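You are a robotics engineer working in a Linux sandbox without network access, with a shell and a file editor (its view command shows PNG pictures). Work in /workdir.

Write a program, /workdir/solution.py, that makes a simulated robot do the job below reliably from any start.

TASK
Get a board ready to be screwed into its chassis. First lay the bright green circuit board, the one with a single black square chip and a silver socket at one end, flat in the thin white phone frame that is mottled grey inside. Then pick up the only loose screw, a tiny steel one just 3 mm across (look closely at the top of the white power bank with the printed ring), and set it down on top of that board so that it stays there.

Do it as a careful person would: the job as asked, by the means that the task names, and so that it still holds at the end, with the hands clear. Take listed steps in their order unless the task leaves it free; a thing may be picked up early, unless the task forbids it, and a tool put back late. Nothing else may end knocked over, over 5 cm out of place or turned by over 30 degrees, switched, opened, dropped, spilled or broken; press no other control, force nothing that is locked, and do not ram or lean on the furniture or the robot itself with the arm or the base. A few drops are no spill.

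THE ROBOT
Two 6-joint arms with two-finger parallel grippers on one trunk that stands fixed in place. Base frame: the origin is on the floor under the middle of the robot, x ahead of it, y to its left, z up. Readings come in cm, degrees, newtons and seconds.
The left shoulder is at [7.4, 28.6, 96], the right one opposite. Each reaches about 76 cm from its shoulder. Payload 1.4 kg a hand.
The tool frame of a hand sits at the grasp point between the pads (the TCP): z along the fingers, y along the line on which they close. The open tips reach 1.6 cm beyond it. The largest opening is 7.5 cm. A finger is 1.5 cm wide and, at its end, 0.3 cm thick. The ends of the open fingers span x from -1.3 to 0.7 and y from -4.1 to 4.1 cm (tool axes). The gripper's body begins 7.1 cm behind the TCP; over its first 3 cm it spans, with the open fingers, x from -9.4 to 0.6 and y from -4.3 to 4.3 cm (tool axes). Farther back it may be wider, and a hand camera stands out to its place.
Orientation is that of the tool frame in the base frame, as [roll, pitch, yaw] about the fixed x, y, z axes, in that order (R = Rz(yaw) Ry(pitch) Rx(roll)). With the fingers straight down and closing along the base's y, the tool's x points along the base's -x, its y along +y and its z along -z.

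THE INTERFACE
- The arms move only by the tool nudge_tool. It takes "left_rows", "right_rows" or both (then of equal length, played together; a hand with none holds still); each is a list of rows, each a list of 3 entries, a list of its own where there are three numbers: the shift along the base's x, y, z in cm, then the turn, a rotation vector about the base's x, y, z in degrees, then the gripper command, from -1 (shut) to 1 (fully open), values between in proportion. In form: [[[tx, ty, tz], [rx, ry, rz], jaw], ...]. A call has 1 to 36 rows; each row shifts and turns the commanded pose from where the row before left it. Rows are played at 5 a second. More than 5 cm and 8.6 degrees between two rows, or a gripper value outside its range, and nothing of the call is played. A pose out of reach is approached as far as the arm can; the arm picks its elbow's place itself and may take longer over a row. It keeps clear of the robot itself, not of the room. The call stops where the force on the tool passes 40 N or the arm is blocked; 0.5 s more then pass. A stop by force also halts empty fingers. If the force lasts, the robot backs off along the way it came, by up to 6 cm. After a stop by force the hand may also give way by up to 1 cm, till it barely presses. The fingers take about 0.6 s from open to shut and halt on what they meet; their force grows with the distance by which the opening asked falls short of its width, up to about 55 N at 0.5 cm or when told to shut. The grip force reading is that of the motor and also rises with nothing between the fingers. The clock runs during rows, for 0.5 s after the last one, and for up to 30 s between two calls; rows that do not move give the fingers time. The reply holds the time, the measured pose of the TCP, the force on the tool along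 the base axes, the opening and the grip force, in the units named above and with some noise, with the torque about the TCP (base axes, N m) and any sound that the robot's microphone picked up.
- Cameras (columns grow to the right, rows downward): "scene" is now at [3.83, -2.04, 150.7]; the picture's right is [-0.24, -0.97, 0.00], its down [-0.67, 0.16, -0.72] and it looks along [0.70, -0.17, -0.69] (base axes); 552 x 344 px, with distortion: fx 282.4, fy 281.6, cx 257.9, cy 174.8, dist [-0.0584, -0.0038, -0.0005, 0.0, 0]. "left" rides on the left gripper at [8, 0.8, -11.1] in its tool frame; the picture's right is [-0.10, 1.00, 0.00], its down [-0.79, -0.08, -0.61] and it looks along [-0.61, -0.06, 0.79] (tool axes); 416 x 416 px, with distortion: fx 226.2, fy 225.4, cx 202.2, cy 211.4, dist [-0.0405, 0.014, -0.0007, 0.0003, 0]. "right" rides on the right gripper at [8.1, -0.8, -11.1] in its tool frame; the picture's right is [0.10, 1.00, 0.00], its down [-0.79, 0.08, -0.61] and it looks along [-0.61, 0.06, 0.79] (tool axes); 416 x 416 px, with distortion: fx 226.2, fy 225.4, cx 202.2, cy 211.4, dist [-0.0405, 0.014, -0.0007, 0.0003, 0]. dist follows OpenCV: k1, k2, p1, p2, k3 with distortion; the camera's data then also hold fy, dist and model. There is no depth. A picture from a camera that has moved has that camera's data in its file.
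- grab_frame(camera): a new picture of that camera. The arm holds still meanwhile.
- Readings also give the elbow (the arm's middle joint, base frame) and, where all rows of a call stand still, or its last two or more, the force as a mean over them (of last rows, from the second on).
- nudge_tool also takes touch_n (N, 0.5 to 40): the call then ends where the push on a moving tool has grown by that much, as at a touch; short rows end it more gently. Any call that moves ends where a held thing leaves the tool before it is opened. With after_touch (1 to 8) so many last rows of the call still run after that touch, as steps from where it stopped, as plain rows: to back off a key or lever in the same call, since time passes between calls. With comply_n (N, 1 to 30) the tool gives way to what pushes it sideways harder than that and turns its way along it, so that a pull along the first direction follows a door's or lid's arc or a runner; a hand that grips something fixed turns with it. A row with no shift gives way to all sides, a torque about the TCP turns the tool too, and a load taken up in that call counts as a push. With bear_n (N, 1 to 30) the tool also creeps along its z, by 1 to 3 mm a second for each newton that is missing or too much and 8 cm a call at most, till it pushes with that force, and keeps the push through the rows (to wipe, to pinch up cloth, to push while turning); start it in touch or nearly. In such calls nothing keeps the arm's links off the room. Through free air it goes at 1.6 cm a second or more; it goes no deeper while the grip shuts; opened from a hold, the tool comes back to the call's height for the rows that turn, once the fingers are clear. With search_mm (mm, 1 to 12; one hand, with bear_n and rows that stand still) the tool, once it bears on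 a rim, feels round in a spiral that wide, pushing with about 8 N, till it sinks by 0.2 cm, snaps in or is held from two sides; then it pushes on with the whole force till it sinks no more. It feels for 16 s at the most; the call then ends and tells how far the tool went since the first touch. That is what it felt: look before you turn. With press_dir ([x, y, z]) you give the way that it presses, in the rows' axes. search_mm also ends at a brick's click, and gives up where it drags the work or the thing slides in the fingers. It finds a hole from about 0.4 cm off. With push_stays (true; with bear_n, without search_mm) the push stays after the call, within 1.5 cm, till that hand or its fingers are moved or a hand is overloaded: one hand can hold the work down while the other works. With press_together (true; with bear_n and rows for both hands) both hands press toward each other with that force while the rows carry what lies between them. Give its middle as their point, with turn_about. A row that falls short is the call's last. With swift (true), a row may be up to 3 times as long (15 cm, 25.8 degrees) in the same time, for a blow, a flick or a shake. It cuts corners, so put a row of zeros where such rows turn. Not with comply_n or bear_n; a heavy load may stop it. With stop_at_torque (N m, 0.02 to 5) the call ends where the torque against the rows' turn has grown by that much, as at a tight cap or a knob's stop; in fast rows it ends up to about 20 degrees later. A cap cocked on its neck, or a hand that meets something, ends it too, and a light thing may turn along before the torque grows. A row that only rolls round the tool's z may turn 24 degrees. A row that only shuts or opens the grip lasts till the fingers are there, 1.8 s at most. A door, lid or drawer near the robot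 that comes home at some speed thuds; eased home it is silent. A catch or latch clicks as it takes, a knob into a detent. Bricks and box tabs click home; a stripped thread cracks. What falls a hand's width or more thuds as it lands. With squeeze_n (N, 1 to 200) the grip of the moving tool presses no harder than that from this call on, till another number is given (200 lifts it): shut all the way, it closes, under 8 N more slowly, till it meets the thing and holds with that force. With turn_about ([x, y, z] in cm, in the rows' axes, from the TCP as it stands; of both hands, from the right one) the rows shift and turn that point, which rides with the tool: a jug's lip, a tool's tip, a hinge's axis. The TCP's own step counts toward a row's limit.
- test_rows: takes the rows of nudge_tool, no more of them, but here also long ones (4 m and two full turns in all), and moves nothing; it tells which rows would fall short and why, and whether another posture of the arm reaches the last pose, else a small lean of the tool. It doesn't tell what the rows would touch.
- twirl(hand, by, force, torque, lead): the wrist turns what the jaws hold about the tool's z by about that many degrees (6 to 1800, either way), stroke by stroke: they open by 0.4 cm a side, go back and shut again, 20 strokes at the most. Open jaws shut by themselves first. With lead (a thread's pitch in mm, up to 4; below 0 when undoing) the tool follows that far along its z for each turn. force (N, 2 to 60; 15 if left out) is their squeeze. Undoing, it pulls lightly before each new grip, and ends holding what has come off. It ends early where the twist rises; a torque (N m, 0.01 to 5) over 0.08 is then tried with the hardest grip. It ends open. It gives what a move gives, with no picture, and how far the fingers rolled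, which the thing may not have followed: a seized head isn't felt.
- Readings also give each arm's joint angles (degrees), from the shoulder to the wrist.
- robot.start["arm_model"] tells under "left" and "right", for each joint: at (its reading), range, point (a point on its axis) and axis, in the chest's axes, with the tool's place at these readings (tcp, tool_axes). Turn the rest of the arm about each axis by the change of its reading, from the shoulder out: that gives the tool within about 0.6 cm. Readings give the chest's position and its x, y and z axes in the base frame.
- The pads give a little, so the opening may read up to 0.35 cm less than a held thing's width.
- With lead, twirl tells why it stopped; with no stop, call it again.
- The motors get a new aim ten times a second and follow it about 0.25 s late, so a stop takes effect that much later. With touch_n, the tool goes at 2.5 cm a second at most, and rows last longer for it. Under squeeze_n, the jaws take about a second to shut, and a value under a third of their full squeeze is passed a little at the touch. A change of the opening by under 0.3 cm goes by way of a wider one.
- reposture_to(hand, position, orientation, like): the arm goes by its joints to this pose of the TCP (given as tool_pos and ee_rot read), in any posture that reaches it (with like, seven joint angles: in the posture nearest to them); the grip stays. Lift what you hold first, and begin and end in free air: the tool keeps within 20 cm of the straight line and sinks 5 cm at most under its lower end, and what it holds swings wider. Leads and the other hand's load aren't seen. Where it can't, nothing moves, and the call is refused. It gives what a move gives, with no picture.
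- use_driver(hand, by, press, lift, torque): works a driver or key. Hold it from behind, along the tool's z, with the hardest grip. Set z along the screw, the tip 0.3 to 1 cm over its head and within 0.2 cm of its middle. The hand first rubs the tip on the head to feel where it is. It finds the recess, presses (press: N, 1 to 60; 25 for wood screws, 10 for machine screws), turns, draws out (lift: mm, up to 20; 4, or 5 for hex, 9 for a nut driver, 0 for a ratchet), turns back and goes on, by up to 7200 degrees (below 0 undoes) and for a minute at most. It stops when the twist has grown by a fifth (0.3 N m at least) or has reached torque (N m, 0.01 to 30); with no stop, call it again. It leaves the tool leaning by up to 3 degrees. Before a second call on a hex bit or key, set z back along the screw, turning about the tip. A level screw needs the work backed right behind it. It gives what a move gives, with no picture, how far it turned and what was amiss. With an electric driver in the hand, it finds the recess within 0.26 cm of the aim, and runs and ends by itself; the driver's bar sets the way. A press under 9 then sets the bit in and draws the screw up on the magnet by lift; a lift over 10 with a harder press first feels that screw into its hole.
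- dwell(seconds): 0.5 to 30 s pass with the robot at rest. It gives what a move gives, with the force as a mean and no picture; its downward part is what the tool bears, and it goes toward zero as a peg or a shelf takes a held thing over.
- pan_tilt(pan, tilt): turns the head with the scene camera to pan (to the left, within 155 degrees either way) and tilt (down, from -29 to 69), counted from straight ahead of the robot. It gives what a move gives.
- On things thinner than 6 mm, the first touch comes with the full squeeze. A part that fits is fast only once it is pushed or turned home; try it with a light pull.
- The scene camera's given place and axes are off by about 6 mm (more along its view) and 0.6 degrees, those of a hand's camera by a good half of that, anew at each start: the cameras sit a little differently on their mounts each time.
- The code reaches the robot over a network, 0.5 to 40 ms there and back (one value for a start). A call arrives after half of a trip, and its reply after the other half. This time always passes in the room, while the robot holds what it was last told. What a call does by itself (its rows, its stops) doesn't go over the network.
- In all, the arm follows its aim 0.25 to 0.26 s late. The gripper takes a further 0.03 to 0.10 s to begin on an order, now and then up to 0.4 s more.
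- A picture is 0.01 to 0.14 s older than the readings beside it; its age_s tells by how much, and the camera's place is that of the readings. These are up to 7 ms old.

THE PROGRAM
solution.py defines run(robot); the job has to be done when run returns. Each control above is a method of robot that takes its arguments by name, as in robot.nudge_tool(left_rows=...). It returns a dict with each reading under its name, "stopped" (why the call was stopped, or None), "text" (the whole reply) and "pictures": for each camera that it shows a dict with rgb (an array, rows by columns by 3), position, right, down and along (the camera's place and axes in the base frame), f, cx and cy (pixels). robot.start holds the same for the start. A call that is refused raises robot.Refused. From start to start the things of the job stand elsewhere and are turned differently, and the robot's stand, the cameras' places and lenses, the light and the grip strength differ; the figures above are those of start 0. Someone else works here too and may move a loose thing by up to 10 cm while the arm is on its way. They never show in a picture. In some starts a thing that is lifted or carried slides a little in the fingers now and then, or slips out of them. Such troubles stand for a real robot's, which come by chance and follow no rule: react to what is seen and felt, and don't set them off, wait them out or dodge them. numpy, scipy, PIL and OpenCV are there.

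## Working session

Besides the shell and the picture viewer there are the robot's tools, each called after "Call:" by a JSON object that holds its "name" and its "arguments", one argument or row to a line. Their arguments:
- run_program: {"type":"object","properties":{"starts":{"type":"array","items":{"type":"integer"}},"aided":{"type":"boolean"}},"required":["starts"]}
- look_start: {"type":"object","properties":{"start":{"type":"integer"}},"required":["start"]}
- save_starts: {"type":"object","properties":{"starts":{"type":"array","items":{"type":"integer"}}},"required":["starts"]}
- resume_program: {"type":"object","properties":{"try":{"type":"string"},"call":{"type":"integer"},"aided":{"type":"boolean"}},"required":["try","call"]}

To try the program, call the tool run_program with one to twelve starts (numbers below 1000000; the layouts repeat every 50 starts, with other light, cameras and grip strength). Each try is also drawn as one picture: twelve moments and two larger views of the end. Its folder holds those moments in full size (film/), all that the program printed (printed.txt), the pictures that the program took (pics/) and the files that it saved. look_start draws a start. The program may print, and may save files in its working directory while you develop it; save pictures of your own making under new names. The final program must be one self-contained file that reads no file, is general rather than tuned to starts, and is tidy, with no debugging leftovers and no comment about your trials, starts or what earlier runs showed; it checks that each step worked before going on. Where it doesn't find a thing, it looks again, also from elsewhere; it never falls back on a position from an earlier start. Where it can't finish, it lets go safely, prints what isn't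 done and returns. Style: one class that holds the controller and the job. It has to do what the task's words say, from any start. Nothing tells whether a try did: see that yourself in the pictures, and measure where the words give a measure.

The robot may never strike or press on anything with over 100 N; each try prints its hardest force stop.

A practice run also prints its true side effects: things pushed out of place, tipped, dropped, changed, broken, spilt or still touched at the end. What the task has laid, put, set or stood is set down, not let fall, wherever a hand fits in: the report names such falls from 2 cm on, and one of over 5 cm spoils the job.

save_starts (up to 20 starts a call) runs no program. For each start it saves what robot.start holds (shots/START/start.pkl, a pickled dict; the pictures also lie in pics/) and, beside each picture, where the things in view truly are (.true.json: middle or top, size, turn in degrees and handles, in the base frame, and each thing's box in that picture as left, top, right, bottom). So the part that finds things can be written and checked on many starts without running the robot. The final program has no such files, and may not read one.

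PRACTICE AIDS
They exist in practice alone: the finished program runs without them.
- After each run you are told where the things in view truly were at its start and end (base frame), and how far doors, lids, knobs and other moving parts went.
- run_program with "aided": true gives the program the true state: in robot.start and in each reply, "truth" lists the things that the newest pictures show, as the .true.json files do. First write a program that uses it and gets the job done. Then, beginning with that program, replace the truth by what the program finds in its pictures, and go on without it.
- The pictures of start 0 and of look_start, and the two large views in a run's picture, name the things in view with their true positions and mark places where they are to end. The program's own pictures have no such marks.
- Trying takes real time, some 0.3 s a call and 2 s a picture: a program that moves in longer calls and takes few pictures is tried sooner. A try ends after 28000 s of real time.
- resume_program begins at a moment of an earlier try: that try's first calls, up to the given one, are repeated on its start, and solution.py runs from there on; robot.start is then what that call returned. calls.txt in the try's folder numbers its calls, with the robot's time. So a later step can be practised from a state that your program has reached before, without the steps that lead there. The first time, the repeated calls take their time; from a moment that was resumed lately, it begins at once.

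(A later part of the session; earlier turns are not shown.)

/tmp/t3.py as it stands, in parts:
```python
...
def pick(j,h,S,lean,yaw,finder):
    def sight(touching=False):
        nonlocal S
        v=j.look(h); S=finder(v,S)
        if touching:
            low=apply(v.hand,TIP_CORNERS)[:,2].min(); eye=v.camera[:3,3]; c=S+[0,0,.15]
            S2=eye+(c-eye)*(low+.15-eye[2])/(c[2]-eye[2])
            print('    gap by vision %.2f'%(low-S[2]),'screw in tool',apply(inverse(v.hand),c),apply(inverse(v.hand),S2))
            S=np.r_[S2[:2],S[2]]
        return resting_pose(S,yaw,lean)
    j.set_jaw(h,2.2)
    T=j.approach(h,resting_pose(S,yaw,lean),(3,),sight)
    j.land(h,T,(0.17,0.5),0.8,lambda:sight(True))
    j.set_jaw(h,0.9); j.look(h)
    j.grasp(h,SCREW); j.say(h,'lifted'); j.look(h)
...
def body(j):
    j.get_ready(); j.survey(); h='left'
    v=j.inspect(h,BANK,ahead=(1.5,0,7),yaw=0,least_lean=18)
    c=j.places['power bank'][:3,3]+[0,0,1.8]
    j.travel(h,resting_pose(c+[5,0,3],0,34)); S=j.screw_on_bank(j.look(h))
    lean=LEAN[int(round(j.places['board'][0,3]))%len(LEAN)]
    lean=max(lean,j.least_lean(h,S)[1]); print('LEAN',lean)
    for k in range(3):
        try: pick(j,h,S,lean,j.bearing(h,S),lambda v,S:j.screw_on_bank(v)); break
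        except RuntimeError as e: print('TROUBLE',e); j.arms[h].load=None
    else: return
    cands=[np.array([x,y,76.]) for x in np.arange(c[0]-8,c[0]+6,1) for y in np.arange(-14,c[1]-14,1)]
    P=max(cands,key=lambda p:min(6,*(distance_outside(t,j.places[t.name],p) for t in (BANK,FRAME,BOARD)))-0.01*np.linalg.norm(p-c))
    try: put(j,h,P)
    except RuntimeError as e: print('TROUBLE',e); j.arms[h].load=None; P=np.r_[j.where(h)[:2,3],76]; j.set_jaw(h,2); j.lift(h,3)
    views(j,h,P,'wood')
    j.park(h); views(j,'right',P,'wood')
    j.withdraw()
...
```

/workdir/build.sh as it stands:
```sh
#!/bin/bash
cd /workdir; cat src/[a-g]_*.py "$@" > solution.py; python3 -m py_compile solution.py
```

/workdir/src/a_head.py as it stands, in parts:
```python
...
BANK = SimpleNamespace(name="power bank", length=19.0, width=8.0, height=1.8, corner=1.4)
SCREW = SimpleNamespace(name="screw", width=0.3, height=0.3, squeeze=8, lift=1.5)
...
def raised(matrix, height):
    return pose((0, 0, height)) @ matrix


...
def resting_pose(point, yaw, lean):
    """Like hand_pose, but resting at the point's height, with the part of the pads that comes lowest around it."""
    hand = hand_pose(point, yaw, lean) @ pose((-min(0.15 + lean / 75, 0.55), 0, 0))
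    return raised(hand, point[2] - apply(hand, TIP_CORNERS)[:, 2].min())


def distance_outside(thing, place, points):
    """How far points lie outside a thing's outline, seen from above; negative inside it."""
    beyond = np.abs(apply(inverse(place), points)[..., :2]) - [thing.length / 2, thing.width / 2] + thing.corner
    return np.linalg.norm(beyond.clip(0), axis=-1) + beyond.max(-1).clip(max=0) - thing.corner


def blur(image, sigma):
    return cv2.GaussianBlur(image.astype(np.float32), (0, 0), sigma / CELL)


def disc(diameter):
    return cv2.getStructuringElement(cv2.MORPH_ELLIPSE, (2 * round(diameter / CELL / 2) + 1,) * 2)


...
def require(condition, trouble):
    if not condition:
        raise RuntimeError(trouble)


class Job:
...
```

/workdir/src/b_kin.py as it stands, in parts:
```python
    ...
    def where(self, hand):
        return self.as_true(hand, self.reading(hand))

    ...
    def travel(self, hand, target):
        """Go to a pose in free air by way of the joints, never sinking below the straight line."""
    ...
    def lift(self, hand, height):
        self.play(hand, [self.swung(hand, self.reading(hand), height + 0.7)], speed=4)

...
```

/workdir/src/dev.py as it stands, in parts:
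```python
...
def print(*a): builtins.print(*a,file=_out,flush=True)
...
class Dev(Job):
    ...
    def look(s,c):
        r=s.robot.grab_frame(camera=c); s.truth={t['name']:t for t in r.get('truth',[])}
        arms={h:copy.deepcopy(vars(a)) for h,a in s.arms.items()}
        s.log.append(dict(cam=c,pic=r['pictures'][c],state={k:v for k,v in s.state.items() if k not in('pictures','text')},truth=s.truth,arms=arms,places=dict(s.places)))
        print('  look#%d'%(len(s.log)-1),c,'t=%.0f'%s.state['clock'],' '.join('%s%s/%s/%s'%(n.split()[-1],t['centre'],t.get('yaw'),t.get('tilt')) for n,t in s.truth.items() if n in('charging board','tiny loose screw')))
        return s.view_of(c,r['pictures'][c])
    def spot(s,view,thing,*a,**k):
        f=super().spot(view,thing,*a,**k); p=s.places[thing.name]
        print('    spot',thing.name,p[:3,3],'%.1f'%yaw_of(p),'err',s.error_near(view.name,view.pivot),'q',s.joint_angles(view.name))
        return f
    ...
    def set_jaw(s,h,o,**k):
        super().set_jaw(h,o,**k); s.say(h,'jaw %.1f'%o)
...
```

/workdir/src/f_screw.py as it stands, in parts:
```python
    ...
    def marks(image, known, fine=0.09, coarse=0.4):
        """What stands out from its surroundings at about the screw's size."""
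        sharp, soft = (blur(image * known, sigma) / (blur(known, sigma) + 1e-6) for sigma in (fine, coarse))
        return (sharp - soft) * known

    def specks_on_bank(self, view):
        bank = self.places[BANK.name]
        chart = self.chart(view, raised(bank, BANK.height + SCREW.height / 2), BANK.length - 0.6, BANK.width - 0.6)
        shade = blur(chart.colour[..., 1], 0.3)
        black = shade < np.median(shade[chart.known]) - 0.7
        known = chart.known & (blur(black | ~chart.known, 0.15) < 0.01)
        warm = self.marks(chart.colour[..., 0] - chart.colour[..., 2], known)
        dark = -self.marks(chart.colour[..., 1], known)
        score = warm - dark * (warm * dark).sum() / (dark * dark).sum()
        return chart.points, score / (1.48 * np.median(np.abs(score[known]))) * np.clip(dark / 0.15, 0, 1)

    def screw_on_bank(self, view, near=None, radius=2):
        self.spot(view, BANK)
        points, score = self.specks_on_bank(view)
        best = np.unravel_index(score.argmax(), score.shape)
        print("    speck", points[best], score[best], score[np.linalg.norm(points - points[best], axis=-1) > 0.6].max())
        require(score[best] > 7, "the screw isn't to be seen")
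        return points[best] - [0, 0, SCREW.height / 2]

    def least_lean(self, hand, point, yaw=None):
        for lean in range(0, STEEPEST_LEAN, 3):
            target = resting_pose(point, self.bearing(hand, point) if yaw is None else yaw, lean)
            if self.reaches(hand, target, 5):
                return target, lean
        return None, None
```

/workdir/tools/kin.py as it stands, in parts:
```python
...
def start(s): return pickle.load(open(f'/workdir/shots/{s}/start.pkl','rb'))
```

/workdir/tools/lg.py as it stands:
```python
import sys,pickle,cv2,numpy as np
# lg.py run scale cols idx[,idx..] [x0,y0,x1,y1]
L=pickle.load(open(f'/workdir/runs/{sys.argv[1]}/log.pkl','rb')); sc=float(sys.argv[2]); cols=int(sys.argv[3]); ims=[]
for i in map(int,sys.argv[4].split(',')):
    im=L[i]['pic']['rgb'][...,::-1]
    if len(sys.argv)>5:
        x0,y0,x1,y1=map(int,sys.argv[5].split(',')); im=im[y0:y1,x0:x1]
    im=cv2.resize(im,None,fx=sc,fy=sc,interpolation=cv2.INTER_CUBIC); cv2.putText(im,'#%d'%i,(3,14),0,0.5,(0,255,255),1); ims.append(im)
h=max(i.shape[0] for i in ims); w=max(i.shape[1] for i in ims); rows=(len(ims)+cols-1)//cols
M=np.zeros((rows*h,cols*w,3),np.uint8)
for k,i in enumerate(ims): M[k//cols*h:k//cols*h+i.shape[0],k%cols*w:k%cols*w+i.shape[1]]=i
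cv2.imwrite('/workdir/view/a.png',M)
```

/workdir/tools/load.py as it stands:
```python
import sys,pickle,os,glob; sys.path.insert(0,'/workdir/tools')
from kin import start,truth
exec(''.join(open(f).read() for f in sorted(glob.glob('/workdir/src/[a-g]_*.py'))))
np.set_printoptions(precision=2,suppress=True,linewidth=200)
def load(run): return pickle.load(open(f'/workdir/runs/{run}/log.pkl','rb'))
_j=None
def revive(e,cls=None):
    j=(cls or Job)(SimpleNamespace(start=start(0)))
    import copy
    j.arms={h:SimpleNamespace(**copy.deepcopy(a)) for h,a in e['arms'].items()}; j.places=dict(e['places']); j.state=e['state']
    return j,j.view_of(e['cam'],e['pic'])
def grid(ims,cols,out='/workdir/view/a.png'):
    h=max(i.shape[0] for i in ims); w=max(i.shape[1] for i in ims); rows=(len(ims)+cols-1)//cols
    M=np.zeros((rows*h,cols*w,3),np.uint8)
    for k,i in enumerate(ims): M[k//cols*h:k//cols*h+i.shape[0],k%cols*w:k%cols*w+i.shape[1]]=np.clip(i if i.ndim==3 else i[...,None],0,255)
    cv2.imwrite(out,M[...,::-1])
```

```bash
cd /workdir; cat runs/023_start3/out.txt | cut -c1-200 | tail -22; python3 tools/lg.py 023_start3 0.9 4 0,1,2,3
```

```text
survey {'power bank': (array([51.25, -4.4 , 76.  ]), 153), 'frame': (array([47.35, 17.6 , 76.  ]), 90), 'board': (array([ 48.2 , -24.25,  76.  ]), 64)}
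    jaw 7.5 l true [26.98 40.06 93.01] lag [-0.02  0.06  0.01] [0.3 0.4 0.2] F [2.43, 0.41, 1.24] op 7.5 0.1  22.9
  look#1 left t=28 board[49.6, -23.9, 76.3]/64.0/0
  look#2 left t=30 board[49.6, -23.9, 76.3]/64.0/0
    spot power bank [61.58 -6.15 76.  ] 155.3 err [-5.61 -6.7   0.    3.09] q [ 40.9  58.3  44.2  57.4 106.3  37.9]
  look#3 left t=32 board[49.6, -23.9, 76.3]/64.0/0
    spot power bank [56.13 -5.22 76.  ] 154.1 err [-0.92 -2.33  0.    2.63] q [33.5 61.9 50.7 29.5 91.3 -0.1]
  look#4 left t=34 board[49.6, -23.9, 76.3]/64.0/0
    spot power bank [59.92 -6.81 76.  ] 155.7 err [-5.25 -6.95  0.    2.29] q [36.5 61.3 50.8 40.  95.8  9.6]
Traceback (most recent call last):
  File "solution.py", line 863, in guarded
    try: body(j)
         ~~~~^^^
  File "solution.py", line 869, in body
    v=j.inspect(h,BANK,ahead=(1.5,0,7),yaw=0,least_lean=18)
  File "solution.py", line 630, in inspect
    require(False, f"the {hand} hand's camera doesn't find the {thing.name}")
    ~~~~~~~^^^^^^^^^^^^^^^^^^^^^^^^^^^^^^^^^^^^^^^^^^^^^^^^^^^^^^^^^^^^^^^^^^
  File "solution.py", line 105, in require
    raise RuntimeError(trouble)
RuntimeError: the left hand's camera doesn't find the power bank
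```

View /workdir/view/a.png

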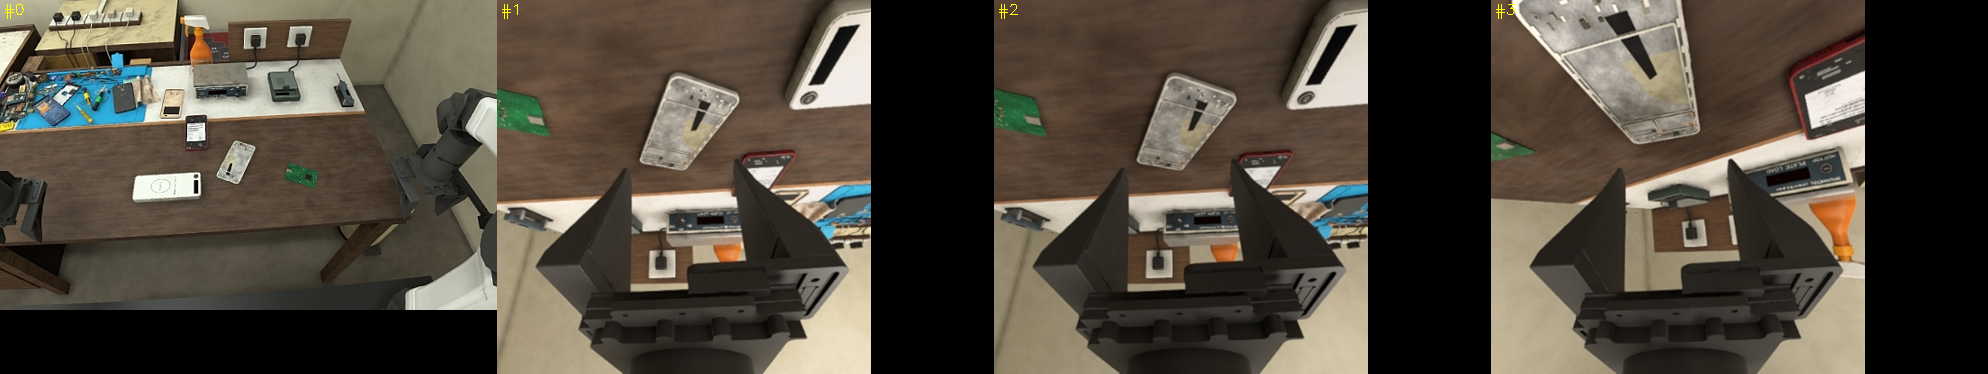

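```bash
cd /workdir; cat > /tmp/d3.py <<'E'
exec(open('/workdir/tools/load.py').read())
V=[x for x in pickle.load(open('/tmp/V.pkl','rb')) if x[0]!='023_start3']; j=Job(SimpleNamespace(start=start(0)))
def specks(self,view):
        bank = self.places[BANK.name]
        chart = self.chart(view, raised(bank, BANK.height + SCREW.height / 2), BANK.length, BANK.width)
        known = chart.known & (distance_outside(BANK, bank, chart.points) < 0)
        shade = np.where(known, chart.colour[..., 1], 0).astype(np.float32)
        dim = shade < cv2.dilate(blur(shade,0.1), disc(1.5)) - 0.45
        known &= blur(dim|~known, 0.4) < 0.3
        known = cv2.erode(known.astype(np.uint8), disc(0.5), borderValue=0) > 0
        known &= blur(shade,0.3)>np.median(shade[known])-0.7
        warm = self.marks(chart.colour[..., 0] - chart.colour[..., 2], known)
        dark = -self.marks(chart.colour[..., 1], known)
        score = warm - dark * (warm * dark).sum() / (dark * dark).sum()
        return chart, score / (1.48 * np.median(np.abs(score[known]))) * np.clip(dark / 0.15, 0, 1),known
last=None; bad=[]
for r,k,v,pl,S in V:
    j.places=pl; c,sc,known=specks(j,v); i=np.unravel_index(sc.argmax(),sc.shape); p=c.points[i]
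    far=np.linalg.norm(c.points-p,axis=-1)>0.6; loc=p-pl['power bank'][:3,3]
    if r!=last: print('\n',r,end=': '); last=r
    flag=S is not None and np.linalg.norm((p-S)[:2])>0.5
    print('#%d %.0f/%.0f(%.1f,%.1f)%s'%(k,sc.max(),sc[far].max(),loc[0],loc[1],'!!' if flag else ''),end=' ')
    if flag or sc[far].max()>7: bad.append([np.exp(c.colour)-20,sc*20+known*40])
grid([x for b in bad[:16] for x in b],4)
E
python3 /tmp/d3.py
```

```text
 023_start0: #1 8/3(-0.2,1.9) #2 16/5(0.1,1.9) #3 19/4(-0.1,1.7) #4 15/3(0.1,2.0) #5 13/3(0.0,1.9) #6 21/4(0.1,1.8) #7 12/4(0.0,1.9) #8 12/4(-0.1,1.9) 
 023_start1: #1 11/3(-0.2,1.9) #2 19/5(0.0,1.9) #3 20/4(-0.0,1.8) #5 14/3(-0.1,2.3) #6 21/7(-0.1,1.6) #7 15/3(0.0,2.3) #8 16/5(-0.3,1.9) #9 10/5(-0.2,1.9) 
 023_start10: #2 12/5(-0.3,1.8) #3 20/4(-0.1,1.8) #4 20/5(-0.1,1.8) #5 16/4(-0.2,2.2) #6 12/4(-0.2,2.3) #8 11/4(-0.1,2.0) #9 19/6(-0.2,1.9) #10 8/5(-0.3,1.8) 
 023_start14: #1 24/3(-0.2,1.9) #2 24/4(0.0,1.9) #3 26/5(-0.1,1.6) #5 21/7(-0.1,2.2) #6 27/5(-0.1,1.8) #7 18/4(-0.0,2.0) #8 22/6(-0.2,1.9) #9 16/5(0.2,-6.9) 
 023_start21: #2 12/6(-0.2,1.9) #3 25/4(-0.2,1.9) #4 25/3(-0.1,1.6) #5 16/4(-0.2,2.1) #6 25/6(-0.1,2.3) #7 33/6(-0.1,1.6) #8 19/4(0.0,2.1) #9 23/7(-0.2,1.9) #10 12/6(-0.1,1.9) 
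 023_start34: #1 10/3(-0.1,1.9) #2 12/4(0.1,1.9) #3 11/4(0.0,1.9) #4 11/4(0.2,2.0) #5 11/3(0.1,2.3) #6 19/9(0.3,2.2) #7 12/3(0.1,2.0) #8 11/5(-0.0,1.9) #9 12/5(-0.2,-4.7) 
 023_start9: #1 11/4(0.0,1.9) #2 28/5(0.1,-3.3) #3 28/5(0.1,-3.4) #4 24/4(0.1,-3.2) #5 26/3(-0.0,-2.9) #6 25/6(-0.0,-3.7) #7 27/3(0.1,-3.1) #8 29/5(-0.1,-3.3) #9 21/6(-0.1,-3.3) 
 024_start0: #1 8/2(-0.2,1.9) #2 17/3(-0.0,1.8) #3 3/3(0.2,-2.3) #4 3/3(0.0,-2.0) #5 4/3(2.6,-2.1) #6 3/3(1.3,-1.9) #7 4/4(-1.1,-2.0) #8 3/2(0.0,-2.0) 
 024_start1: #1 13/3(-0.2,1.9) #2 26/4(-2.3,-5.7) 
 024_start10: #1 14/5(-0.3,1.8) #2 22/4(-0.1,1.8) 
 024_start14: #1 22/5(-0.2,1.9) #2 21/5(0.0,1.9) #3 26/6(0.0,2.3) #5 26/4(-0.1,1.8) #6 21/5(-0.3,1.9) #7 28/3(-0.1,2.0) #8 18/3(-0.3,1.9) #9 28/3(-0.1,2.1) #10 12/7(-0.3,1.9) #11 28/3(-0.2,1.8) #12 18/6(-0.2,1.8) #13 32/2(-0.2,1.8) #14 18/7(-0.3,1.8) #15 24/3(-0.1,2.0) #16 17/6(-0.3,1.9) 
 024_start2: #1 16/4(-0.1,1.9) #2 20/4(0.1,1.9) #3 1/1(1.4,-2.2) #4 3/3(0.1,-2.1) #5 4/4(1.3,-2.1) #6 3/3(1.9,0.9) #7 3/3(0.0,-2.1)!! #8 3/3(1.2,-2.1) 
 024_start21: #1 16/4(-0.2,1.9) #2 27/4(-0.2,1.9) #3 29/4(0.0,2.1) #4 16/5(-0.2,1.8) #5 14/6(-0.1,1.6) #6 27/5(0.0,2.1) #7 12/7(-0.2,1.8) #8 20/5(-0.0,1.9) #9 12/9(-0.2,1.8) #10 6/4(0.2,-2.2)!! #11 27/5(-0.0,1.9) #12 14/4(-0.2,1.8) #13 13/5(-0.1,1.6) 
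 024_start34: #1 10/3(-0.0,1.9) #2 8/3(0.1,2.0) #3 11/3(0.1,2.1) #4 9/4(0.1,1.8) #5 7/4(0.2,2.1) #6 3/3(2.2,1.6) #7 3/3(-0.0,-2.1) #8 3/2(1.2,-2.1) 
 024_start9: #1 17/6(-0.2,1.9) #2 20/7(-0.0,1.9) #3 3/3(0.4,-2.2) #4 4/3(2.7,-2.1) #5 5/4(0.3,-2.2) #6 4/4(0.3,-2.2)!! #7 3/3(2.7,-2.1) #8 4/4(1.5,-2.0) #9 4/3(0.1,-2.0) #10 3/2(1.4,-2.0) #11 3/3(0.2,-2.1) #12 4/3(1.7,-2.0) #13 3/3(2.7,-1.9) #14 4/3(2.4,-2.0) #15 3/3(1.4,-2.0) #16 3/3(2.6,-1.9) 
```

View /workdir/view/a.png

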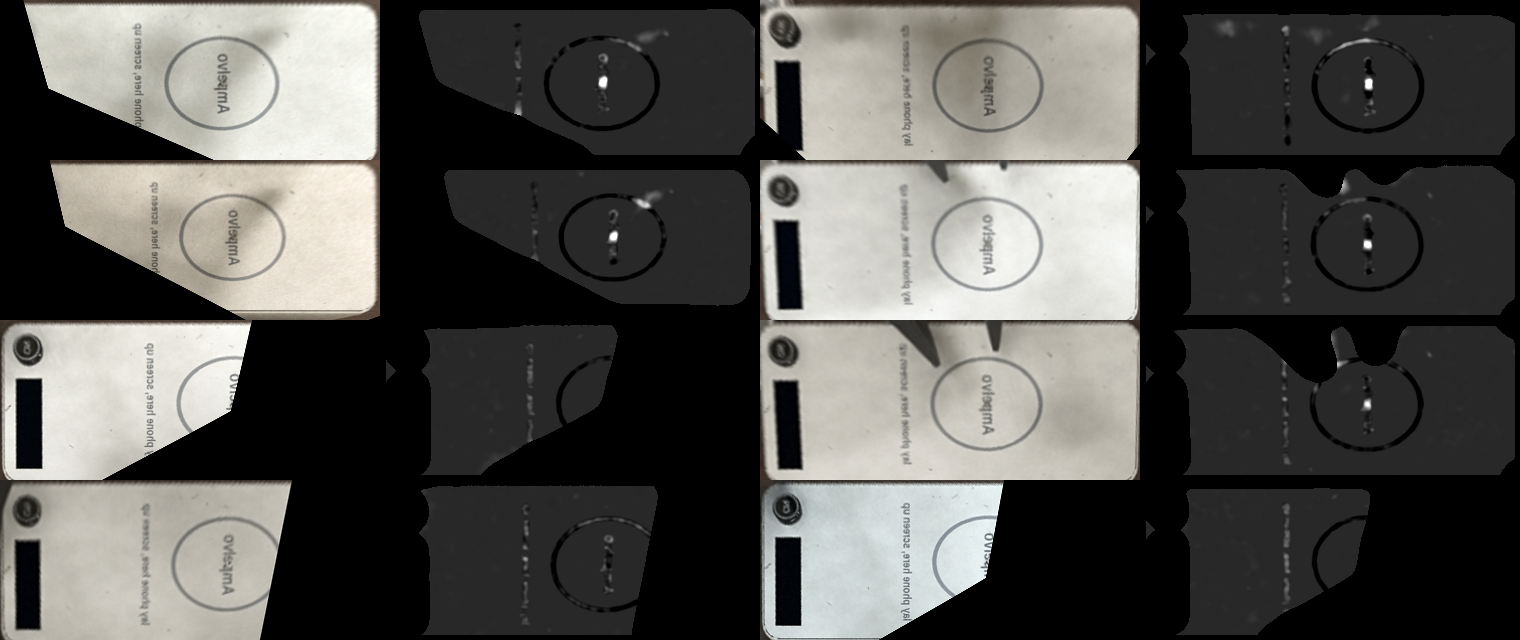

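```bash
cd /workdir; python3 - <<'E'
p='src/f_screw.py'; s=open(p).read()
a=s.index("    def specks_on_bank"); b=s.index("    def least_lean")
s=s[:a]+'''    def specks_on_bank(self, view):
        bank = self.places[BANK.name]
        chart = self.chart(view, raised(bank, BANK.height + SCREW.height / 2), BANK.length, BANK.width)
        known = chart.known & (distance_outside(BANK, bank, chart.points) < 0)
        shade = np.where(known, chart.colour[..., 1], 0).astype(np.float32)
        dim = shade < cv2.dilate(blur(shade, 0.1), disc(1.5)) - 0.45
        known &= (blur(dim | ~known, 0.4) < 0.35) & (blur(shade, 0.15) > np.median(shade[known]) - 0.9)
        known = cv2.erode(known.astype(np.uint8), disc(0.5), borderValue=0) > 0
        warm = self.marks(chart.colour[..., 0] - chart.colour[..., 2], known)
        dark = -self.marks(chart.colour[..., 1], known)
        score = warm - dark * (warm * dark).sum() / (dark * dark).sum()
        return chart.points, score / (1.48 * np.median(np.abs(score[known]))) * np.clip(dark / 0.15, 0, 1)

    def screw_on_bank(self, view, near=None):
        self.spot(view, BANK)
        points, score = self.specks_on_bank(view)
        if near is not None:
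            score = score * (0.5 + 0.5 * np.exp(-(np.linalg.norm(points - near, axis=-1) / 1.5) ** 2))
        best = np.unravel_index(score.argmax(), score.shape)
        print("    speck", points[best], score[best], score[np.linalg.norm(points - points[best], axis=-1) > 0.6].max())
        require(score[best] > 5, "the screw isn't to be seen")
        return points[best] - [0, 0, SCREW.height / 2]

'''+s[b:]
open(p,'w').write(s)
p='/tmp/t3.py'; s=open(p).read()
s=s.replace("j.set_jaw(h,2.2)","j.set_jaw(h,3.0)").replace("lambda v,S:j.screw_on_bank(v)","j.screw_on_bank")
s=s.replace("except RuntimeError as e: print('TROUBLE',e); j.arms[h].load=None\n","except RuntimeError as e: print('TROUBLE',e); j.arms[h].load=None; j.lift(h,3); j.set_jaw(h,7.5); j.travel(h,resting_pose(c+[5,0,3],0,34)); S=j.screw_on_bank(j.look(h))\n")
open(p,'w').write(s)
E
./build.sh src/dev.py /tmp/t3.py; python3 - <<'E'
exec(open('/workdir/tools/load.py').read())
V=[x for x in pickle.load(open('/tmp/V.pkl','rb')) if x[0]!='023_start3']; j=Job(SimpleNamespace(start=start(0)))
for r,k,v,pl,S in V:
    j.places=pl; P,sc=j.specks_on_bank(v); i=np.unravel_index(sc.argmax(),sc.shape); p=P[i]
    far=np.linalg.norm(P-p,axis=-1)>0.6; loc=p-pl['power bank'][:3,3]
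    flag=S is not None and np.linalg.norm((p-S)[:2])>0.5
    if flag or sc[far].max()>7: print(r,'#%d %.0f/%.0f(%.1f,%.1f)%s'%(k,sc.max(),sc[far].max(),loc[0],loc[1],'!!' if flag else ''))
E
```

```text
023_start21 #9 23/7(-0.2,1.9)
023_start34 #6 19/9(0.3,2.2)
024_start2 #7 3/3(0.0,-2.1)!!
024_start21 #9 12/8(-0.2,1.8)
024_start21 #10 6/4(0.2,-2.2)!!
024_start9 #6 4/4(0.3,-2.2)!!
```

Call:
{"name": "run_program", "arguments": {
  "starts": [0,1,2,9,21,34],
  "aided": true
}}

```text
start 0: the program ran to its end; ended at 58 s after 27 calls; force stops 1, the hardest at 40 N; side effects: none; picture: runs/025_start0/film.png
truly, at the start (base frame, cm): charging board middle [44.2, -21.7, 76.3], turned -178.0 degrees; white phone frame middle [68.2, -15.0, 76.3], turned 47.0 degrees; wireless power bank middle [52.9, 10.0, 76.9], turned 0.0 degrees; power bank button middle [55.4, 1.9, 77.9], slid to -0.0 (shut 0.0, open 0.2)
truly, at the end (base frame, cm): charging board middle [44.2, -21.7, 76.3], turned -178.0 degrees; white phone frame middle [68.2, -15.0, 76.3], turned 47.0 degrees; power bank button middle [55.4, 1.9, 77.9], slid to -0.0 (shut 0.0, open 0.2); wireless power bank middle [52.9, 10.0, 76.9], turned 0.0 degrees; red opened phone middle [73.5, 2.0, 76.4], turned -90.0 degrees; gold back cover middle [88.0, 10.5, 76.3], turned -4.0 degrees; hot plate power button middle [89.3, -0.2, 79.1], slid to -0.0 (shut 0.0, open 0.2); hot plate dial middle [88.5, -12.8, 78.8], turned to -50.0 degrees (shut -50.0, open 50.0); beige rag middle [94.9, 22.3, 77.0], its own corners [[86.3, 25.9, 76.3], [89.9, 14.7, 76.2], [102.4, 19.5, 76.6], [100.2, 29.7, 76.8]], 73% lying open; dark grey phone middle [92.0, 28.4, 76.9], turned 13.0 degrees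; screen hot plate middle [95.0, -7.0, 79.6], turned -90.0 degrees; yellow tester screwdriver middle [85.8, 42.1, 76.9], turned 40.0 degrees; green precision screwdriver middle [92.5, 37.1, 77.0], turned -6.0 degrees
truly, parts that move: power bank button slides from 0 (shut) to 2 (open) mm: -0 at the start, -0 to -0 on the way, -0 at the end; hot plate dial turns from -50 (shut) to 50 (open) degrees: -50 at the start, -50 to -50 on the way, -50 at the end; hot plate power button slides from 0 (shut) to 2 (open) mm: -0 at the start, -0 to -0 on the way, -0 at the end

start 1: the program ran to its end; ended at 170 s after 114 calls; force stops 0; side effects: none; picture: runs/025_start1/film.png
truly, at the start (base frame, cm): charging board middle [37.3, -7.1, 76.3], turned -167.0 degrees; white phone frame middle [53.7, -0.2, 76.3], turned -36.0 degrees; power bank button middle [45.4, 11.9, 77.9], slid to -0.0 (shut 0.0, open 0.2); wireless power bank middle [42.9, 20.0, 76.9], turned 0.0 degrees; red opened phone middle [63.5, 12.0, 76.4], turned -90.0 degrees; gold back cover middle [78.0, 20.5, 76.3], turned -4.0 degrees
truly, at the end (base frame, cm): charging board middle [37.3, -7.1, 76.3], turned -167.0 degrees; white phone frame middle [53.7, -0.2, 76.3], turned -36.0 degrees; tiny loose screw middle [40.7, 5.3, 76.1], turned -104.0 degrees; wireless power bank middle [42.9, 20.0, 76.9], turned 0.0 degrees; power bank button middle [45.4, 11.9, 77.9], slid to -0.0 (shut 0.0, open 0.2)
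truly, parts that move: power bank button slides from 0 (shut) to 2 (open) mm: -0 at the start, -0 to -0 on the way, -0 at the end; hot plate dial turns from -50 (shut) to 50 (open) degrees: -50 at the start, -50 to -50 on the way, -50 at the end; hot plate power button slides from 0 (shut) to 2 (open) mm: -0 at the start, -0 to -0 on the way, -0 at the end; charger lid turns from 0 (shut) to 105 (open) degrees: -0 at the start, -0 to -0 on the way, -0 at the end

start 2: the program ran to its end; ended at 60 s after 29 calls; force stops 0; side effects: loose screw was dragged, not carried; picture: runs/025_start2/film.png
truly, at the start (base frame, cm): charging board middle [43.8, -22.4, 76.3], turned 109.0 degrees; white phone frame middle [56.0, -8.0, 76.3], turned 145.0 degrees; power bank button middle [55.4, 6.9, 77.9], slid to -0.0 (shut 0.0, open 0.2); wireless power bank middle [52.9, 15.0, 76.9], turned 0.0 degrees
truly, at the end (base frame, cm): charging board middle [43.8, -22.4, 76.3], turned 109.0 degrees; white phone frame middle [56.0, -8.0, 76.3], turned 145.0 degrees; tiny loose screw middle [52.3, 8.9, 77.9], turned -84.0 degrees; wireless power bank middle [52.9, 15.0, 76.9], turned 0.0 degrees; power bank button middle [55.4, 6.9, 77.9], slid to -0.0 (shut 0.0, open 0.2); red opened phone middle [73.5, 7.0, 76.4], turned -90.0 degrees; gold back cover middle [88.0, 15.5, 76.3], turned -4.0 degrees; hot plate power button middle [89.3, 4.8, 79.1], slid to -0.0 (shut 0.0, open 0.2); hot plate dial middle [88.5, -7.8, 78.8], turned to -50.0 degrees (shut -50.0, open 50.0); dark grey phone middle [92.0, 33.4, 76.9], turned 13.0 degrees; beige rag middle [94.9, 27.3, 77.0], its own corners [[86.3, 30.9, 76.3], [89.9, 19.7, 76.2], [102.4,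 24.5, 76.6], [100.2, 34.7, 76.8]], 73% lying open; yellow tester screwdriver middle [85.8, 47.1, 76.9], turned 40.0 degrees; screen hot plate middle [95.0, -2.0, 79.6], turned -90.0 degrees; green precision screwdriver middle [92.5, 42.1, 77.0], turned -6.0 degrees
truly, parts that move: power bank button slides from 0 (shut) to 2 (open) mm: -0 at the start, -0 to -0 on the way, -0 at the end; hot plate dial turns from -50 (shut) to 50 (open) degrees: -50 at the start, -50 to -50 on the way, -50 at the end; hot plate power button slides from 0 (shut) to 2 (open) mm: -0 at the start, -0 to -0 on the way, -0 at the end

start 9: the program ran to its end; ended at 183 s after 118 calls; force stops 0; side effects: none; picture: runs/025_start9/film.png
truly, at the start (base frame, cm): charging board middle [41.1, -3.6, 76.3], turned -122.0 degrees; white phone frame middle [65.4, 0.0, 76.3], turned -23.0 degrees; wireless power bank middle [47.9, 20.0, 76.9], turned 0.0 degrees; red opened phone middle [68.5, 12.0, 76.4], turned -90.0 degrees
truly, at the end (base frame, cm): charging board middle [41.1, -3.6, 76.3], turned -122.0 degrees; white phone frame middle [65.4, 0.0, 76.3], turned -23.0 degrees; tiny loose screw middle [48.6, 22.3, 77.9], turned -75.0 degrees; wireless power bank middle [48.0, 20.2, 76.9], turned 0.0 degrees; power bank button middle [50.4, 12.1, 77.9], slid to -0.0 (shut 0.0, open 0.2); red opened phone middle [68.5, 12.0, 76.4], turned -90.0 degrees; gold back cover middle [83.0, 20.5, 76.3], turned -4.0 degrees; hot plate power button middle [84.3, 9.8, 79.1], slid to -0.0 (shut 0.0, open 0.2); hot plate dial middle [83.5, -2.8, 78.8], turned to -50.0 degrees (shut -50.0, open 50.0); dark grey phone middle [87.0, 38.4, 76.9], turned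 13.0 degrees; beige rag middle [89.9, 32.3, 77.0], its own corners [[81.3, 35.9, 76.3], [84.9, 24.7, 76.2], [97.4, 29.5, 76.6], [95.2, 39.7, 76.8]], 73% lying open; yellow tester screwdriver middle [80.8, 52.1, 76.9], turned 40.0 degrees; screen hot plate middle [90.0, 3.0, 79.6], turned -90.0 degrees; green precision screwdriver middle [87.5, 47.1, 77.0], turned -6.0 degrees
truly, parts that move: hot plate dial turns from -50 (shut) to 50 (open) degrees: -50 at the start, -50 to -50 on the way, -50 at the end; power bank button slides from 0 (shut) to 2 (open) mm: -0 at the start, -0 to -0 on the way, -0 at the end; hot plate power button slides from 0 (shut) to 2 (open) mm: -0 at the start, -0 to -0 on the way, -0 at the end

start 21: the program ran to its end; ended at 27 s after 12 calls; force stops 0; side effects: loose screw was dragged, not carried; picture: runs/025_start21/film.png
truly, at the start (base frame, cm): charging board middle [36.4, -8.7, 76.3], turned -123.0 degrees; white phone frame middle [48.0, -7.0, 76.3], turned -90.0 degrees; wireless power bank middle [42.9, 10.0, 76.9], turned 0.0 degrees; power bank button middle [45.4, 1.9, 77.9], slid to -0.0 (shut 0.0, open 0.2); red opened phone middle [63.5, 2.0, 76.4], turned -90.0 degrees; hot plate dial middle [78.5, -12.8, 78.8], turned to -50.0 degrees (shut -50.0, open 50.0)
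truly, at the end (base frame, cm): charging board middle [36.4, -8.7, 76.3], turned -123.0 degrees; white phone frame middle [48.0, -7.0, 76.3], turned -90.0 degrees; tiny loose screw middle [41.5, 2.5, 77.9], turned -85.0 degrees; wireless power bank middle [42.9, 10.0, 76.9], turned 0.0 degrees; power bank button middle [45.4, 1.9, 77.9], slid to -0.0 (shut 0.0, open 0.2); red opened phone middle [63.5, 2.0, 76.4], turned -90.0 degrees; gold back cover middle [78.0, 10.5, 76.3], turned -4.0 degrees; hot plate power button middle [79.3, -0.2, 79.1], slid to -0.0 (shut 0.0, open 0.2); hot plate dial middle [78.5, -12.8, 78.8], turned to -50.0 degrees (shut -50.0, open 50.0); dark grey phone middle [82.0, 28.4, 76.9], turned 13.0 degrees; beige rag middle [84.9, 22.3, 77.0], its own corners [[76.3, 25.9, 76.3], [79.9, 14.7, 76.2], [92.4, 19.5, 76.6], [90.2, 29.7, 76.8]], 73% lying open; yellow tester screwdriver middle [75.8, 42.1, 76.9], turned 40.0 degrees; screen hot plate middle [85.0, -7.0, 79.6], turned -90.0 degrees; green precision screwdriver middle [82.5, 37.1, 77.0], turned -6.0 degrees
truly, parts that move: power bank button slides from 0 (shut) to 2 (open) mm: -0 at the start, -0 to -0 on the way, -0 at the end; hot plate dial turns from -50 (shut) to 50 (open) degrees: -50 at the start, -50 to -50 on the way, -50 at the end; hot plate power button slides from 0 (shut) to 2 (open) mm: -0 at the start, -0 to -0 on the way, -0 at the end

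start 34: the program ran to its end; ended at 95 s after 54 calls; force stops 0; side effects: loose screw tipped; picture: runs/025_start34/film.png
truly, at the start (base frame, cm): charging board middle [45.4, -20.0, 76.3], turned 54.0 degrees; white phone frame middle [59.3, -0.8, 76.3], turned -165.0 degrees; power bank button middle [45.4, 11.9, 77.9], slid to -0.0 (shut 0.0, open 0.2); wireless power bank middle [42.9, 20.0, 76.9], turned 0.0 degrees; red opened phone middle [63.5, 12.0, 76.4], turned -90.0 degrees
truly, at the end (base frame, cm): charging board middle [45.4, -20.0, 76.3], turned 54.0 degrees; white phone frame middle [59.3, -0.8, 76.3], turned -165.0 degrees; tiny loose screw middle [43.4, 22.7, 78.0], turned -21.0 degrees; wireless power bank middle [42.9, 20.0, 76.9], turned 0.0 degrees; power bank button middle [45.4, 11.9, 77.9], slid to -0.0 (shut 0.0, open 0.2); red opened phone middle [63.5, 12.0, 76.4], turned -90.0 degrees; gold back cover middle [78.0, 20.5, 76.3], turned -4.0 degrees; hot plate power button middle [79.3, 9.8, 79.1], slid to -0.0 (shut 0.0, open 0.2); hot plate dial middle [78.5, -2.8, 78.8], turned to -50.0 degrees (shut -50.0, open 50.0); dark grey phone middle [82.0, 38.4, 76.9], turned 13.0 degrees; beige rag middle [84.9, 32.3, 77.0], its own corners [[76.3, 35.9, 76.3], [79.9, 24.7, 76.2], [92.4, 29.5, 76.6], [90.2, 39.7, 76.8]], 73% lying open; yellow tester screwdriver middle [75.8, 52.1, 76.9], turned 40.0 degrees; screen hot plate middle [85.0, 3.0, 79.6], turned -90.0 degrees; green precision screwdriver middle [82.5, 47.1, 77.0], turned -6.0 degrees
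truly, parts that move: power bank button slides from 0 (shut) to 2 (open) mm: -0 at the start, -0 to -0 on the way, -0 at the end; hot plate power button slides from 0 (shut) to 2 (open) mm: -0 at the start, -0 to -0 on the way, -0 at the end; hot plate dial turns from -50 (shut) to 50 (open) degrees: -50 at the start, -50 to -50 on the way, -50 at the end
```

```bash
cd /workdir; for s in 0 1 2 9 21 34; do echo == $s; grep -E "speck|LEAN|TROUBLE|gap by|Error|jaw 0.0|lifted|landed|TEXT|^put|over" runs/025_start$s/out.txt | cut -c1-150 | tail -n +3; done | head -150
```

```text
== 0
    speck [53.01 11.24 77.95] 14.25873 2.9663084
LEAN 6
    speck [53.39 11.38 77.95] 10.857896036565329 2.5607895851135414
    TEXT ['stops so far: 1, the hardest at 40 N', 'stopped in row 2 (left hand): the force on the tool passed its limit at 40 N (the readings are from
TROUBLE the left hand stopped: stopped in row 2 (left hand): the force on the tool passed its limit at 40 N (the readings are from after the stop); th
    TEXT ['stops so far: 1, the hardest at 40 N']
    TEXT ['stops so far: 1, the hardest at 40 N']
    TEXT ['stops so far: 1, the hardest at 40 N']
    super().land(h,T,*a,**k); w=s.where(h); s.say(h,'landed miss %s %s'%((w-T)[:3,3],np.round(turn_of(w@inverse(T)),1)))
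    raise RuntimeError(trouble)
RuntimeError: the left hand stopped: stopped in row 2 (left hand): the force on the tool passed its limit at 40 N (the readings are from after the sto
    except RuntimeError as e: print('TROUBLE',e); j.arms[h].load=None; j.lift(h,3); j.set_jaw(h,7.5); j.travel(h,resting_pose(c+[5,0,3],0,34)); S=j.sc
    raise RuntimeError(trouble)
RuntimeError: the left hand's camera doesn't find the power bank
== 1
    speck [42.94 21.21 77.95] 18.43717 3.6431677
LEAN 10
    speck [43.28 21.44 77.95] 14.395316692479973 1.7977748391716604
    speck [43.25 21.42 77.95] 15.451955268867358 3.2346934548033714
    gap by vision 0.29 screw in tool [ 0.29 -0.07  0.18] [ 0.48 -0.04 -0.14]
    speck [43.24 21.33 77.95] 17.74423794377407 3.4053568383014996
    gap by vision 0.38 screw in tool [ 0.41 -0.06  0.27] [ 0.67 -0.02 -0.16]
    speck [43.12 21.42 77.95] 15.892286804710828 4.65508990154588
    gap by vision 0.16 screw in tool [ 0.08 -0.07  0.1 ] [ 0.2  -0.05 -0.08]
    landed miss [-0.09  0.06  0.11] [-0.9  0.5  0.2] l true [43.17 21.46 78.01] lag [ 0.21 -0.01  0.49] [-0.1 -0.6  0.1] F [-2.3, 0.7, 1.9] op 3.0 0.1
    jaw 0.0 l true [43.17 21.46 77.98] lag [ 0.21 -0.02  0.46] [-0.  -0.6  0. ] F [-2.47, 0.29, 1.59] op 0.07 5.0  69.4
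TROUBLE the fingers missed the screw
    speck [43.02 21.38 77.95] 17.030233 3.3135116
    speck [43.4  21.74 77.95] 18.550409790047308 2.2694813679533836
    speck [43.37 21.69 77.95] 16.760306361746906 2.8725871005459456
    gap by vision 0.31 screw in tool [ 0.31 -0.22  0.19] [ 0.51 -0.19 -0.14]
    speck [43.38 21.58 77.95] 12.239619305964755 4.3928251369564135
    gap by vision 0.31 screw in tool [0.3  0.01 0.22] [ 0.52  0.04 -0.14]
    speck [43.36 21.5  77.95] 13.031121617905004 3.0882367974273057
    gap by vision 0.32 screw in tool [0.22 0.01 0.24] [ 0.44  0.04 -0.12]
    landed miss [ 0.13 -0.1   0.28] [-0.1 -0.2 -0.3] l true [43.49 21.44 78.18] lag [ 0.25 -0.15  0.5 ] [-0.3 -0.7 -0.1] F [-0.7, 0.4, 2.7] op 3.0 0.1
    jaw 0.0 l true [43.58 21.5  78.13] lag [ 0.34 -0.08  0.44] [-0.2 -0.8 -0.1] F [-2.94, 0.71, 2.41] op 0.25 8.7  119.6
    lifted l true [44.31 21.29 79.55] lag [-0.31  0.01 -0.78] [ 0.3  1.4 -0. ] F [-0.2, 0.2, -1.4] op 0.25 8.8  121.1
put [40.61  4.   76.  ] 0 None
    over l true [40.92  3.79 79.95] lag [ 0.19 -0.12  0.15] [-0.9 -0.3  0.2] F [-4.8, 4.1, -0.3] op 0.25 8.7  124.7
    landed miss [ 0.17 -0.28  0.07] [0.1 0.1 0. ] l true [40.89  3.63 76.07] lag [ 0.18 -0.2   0.52] [-0.3 -0.4 -0.1] F [-1.1, 1.7, -0.1] op 0.25 8.4 
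== 2
    speck [53.15 17.62 77.95] 18.436308 3.5045033
LEAN 6
    speck [52.28  9.4  77.95] 8.970304489136327 1.7236566674472469
TROUBLE the left hand can't reach its goal
    speck [52.1   9.52 77.95] 29.40969 3.7095294
TROUBLE the left hand can't reach its goal
    speck [52.18  9.52 77.95] 32.819115 3.9387412
TROUBLE the left hand can't reach its goal
    speck [52.23  9.47 77.95] 33.909348 3.931606
== 9
    speck [48.07 21.56 77.95] 29.934864 4.903762
LEAN 20
    speck [48.17 21.69 77.95] 25.75306074162267 5.067131871301035
    speck [48.08 21.69 77.95] 23.199059030318686 6.588190265651464
    gap by vision 0.16 screw in tool [ 0.57 -0.04  0.02] [ 0.69 -0.03 -0.19]
    speck [48.   21.75 77.95] 17.940704200528188 7.1095099572819285
    gap by vision 0.16 screw in tool [ 0.41 -0.1   0.08] [ 0.53 -0.09 -0.13]
    landed miss [0.11 0.03 0.15] [ 0.1  0.1 -0.1] l true [48.32 21.75 78.16] lag [ 0.2  -0.02  0.5 ] [-0.1 -0.6 -0. ] F [0.1, 0.5, 1.9] op 3.0 0.1  53
    jaw 0.0 l true [48.31 21.77 78.16] lag [0.19 0.   0.5 ] [-0.1 -0.6 -0. ] F [-0.47, 0.1, 1.41] op 0.08 5.4  57.0
TROUBLE the fingers missed the screw
    speck [48.47 21.71 77.95] 23.352167 5.3547
    speck [48.6  21.99 77.95] 23.48418519089283 4.7441252171686665
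    speck [48.51 22.01 77.95] 22.25113709939011 6.974852369309484
    gap by vision 0.19 screw in tool [ 0.65 -0.13  0.02] [ 0.79 -0.12 -0.23]
    speck [48.48 22.03 77.95] 14.329573339110647 5.895256177558667
    gap by vision 0.18 screw in tool [ 0.43 -0.11  0.09] [ 0.56 -0.09 -0.15]
    speck [48.74 22.03 77.95] 12.319760412844202 5.1660826999266
    gap by vision 0.16 screw in tool [-0.09  0.05  0.26] [0.03 0.06 0.05]
    speck [48.58 21.96 77.95] 12.632824120908571 6.8810741157617485
    gap by vision 0.17 screw in tool [ 0.3  -0.16  0.13] [ 0.43 -0.14 -0.1 ]
    landed miss [0.07 0.16 0.15] [0.1 0.1 0.3] l true [48.84 22.09 78.16] lag [0.19 0.11 0.53] [ 0.  -0.5  0.1] F [-0.4, -0.6, 2.0] op 3.05 0.1  124.1
    jaw 0.0 l true [48.84 22.07 78.19] lag [0.19 0.08 0.56] [-0.2 -0.5  0.1] F [-1.05, -0.19, 2.4] op 0.0 52.0  128.2
TROUBLE the fingers missed the screw
    speck [48.64 21.74 77.95] 30.718628 4.142408
    speck [48.73 21.97 77.95] 26.124656154530655 4.025075229720341
    speck [48.73 22.02 77.95] 20.69354443758835 7.433631652229634
    gap by vision 0.16 screw in tool [ 0.52 -0.06  0.04] [ 0.64 -0.05 -0.18]
    speck [48.76 22.06 77.95] 20.920356069470387 5.859993724712607
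    gap by vision 0.17 screw in tool [ 0.24 -0.07  0.15] [ 0.37 -0.06 -0.08]
    landed miss [-0.05  0.07  0.16] [-0.   0.1  0.1] l true [48.91 22.11 78.16] lag [0.24 0.08 0.53] [-0.  -0.7  0.1] F [3.9, -0.9, 2.7] op 3.0 0.1  1
    jaw 0.0 l true [48.91 22.15 78.14] lag [0.24 0.12 0.51] [ 0.1 -0.8  0.1] F [2.02, -0.46, 1.46] op 0.0 51.9  175.7
TROUBLE the fingers missed the screw
    speck [48.8  21.88 77.95] 28.919897 4.994278
== 21
    speck [44.23 12.88 77.95] 4.8443613 4.0935726
    raise RuntimeError(trouble)
RuntimeError: the screw isn't to be seen
== 34
    speck [43.2  22.26 77.95] 8.861471 2.3612905
LEAN 10
    speck [43.05 22.09 77.95] 7.696794687899086 2.608402121395996
    speck [43.06 21.76 77.95] 13.05428183408269 2.5782501040702512
    gap by vision 0.14 screw in tool [ 0.23 -0.24  0.05] [ 0.32 -0.23 -0.11]
    landed miss [0.09 0.25 0.1 ] [0.6 0.4 0. ] l true [43.32 21.99 78.01] lag [ 0.22 -0.06  0.45] [-0.1 -0.6 -0. ] F [-0.8, 1.1, 1.8] op 2.94 0.1  49.
    jaw 0.0 l true [43.39 22.01 78.05] lag [ 0.29 -0.04  0.49] [-0.1 -0.7 -0.1] F [-0.8, 0.27, 2.43] op 0.0 57.5  53.2
TROUBLE the fingers missed the screw
    speck [43.77 23.03 77.95] 14.003519 3.9991908
    speck [43.76 22.86 77.95] 4.673488759824111 2.190057869422708
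TROUBLE the screw isn't to be seen
    speck [43.78 22.95 77.95] 16.116657 3.6308227
    speck [43.88 22.8  77.95] 7.893834007765258 3.1221889911939873
    speck [43.44 23.01 77.95] 2.0789045968215243 1.7413937680290419
TROUBLE the screw isn't to be seen
    speck [43.84 22.99 77.95] 14.705942 3.923496
```

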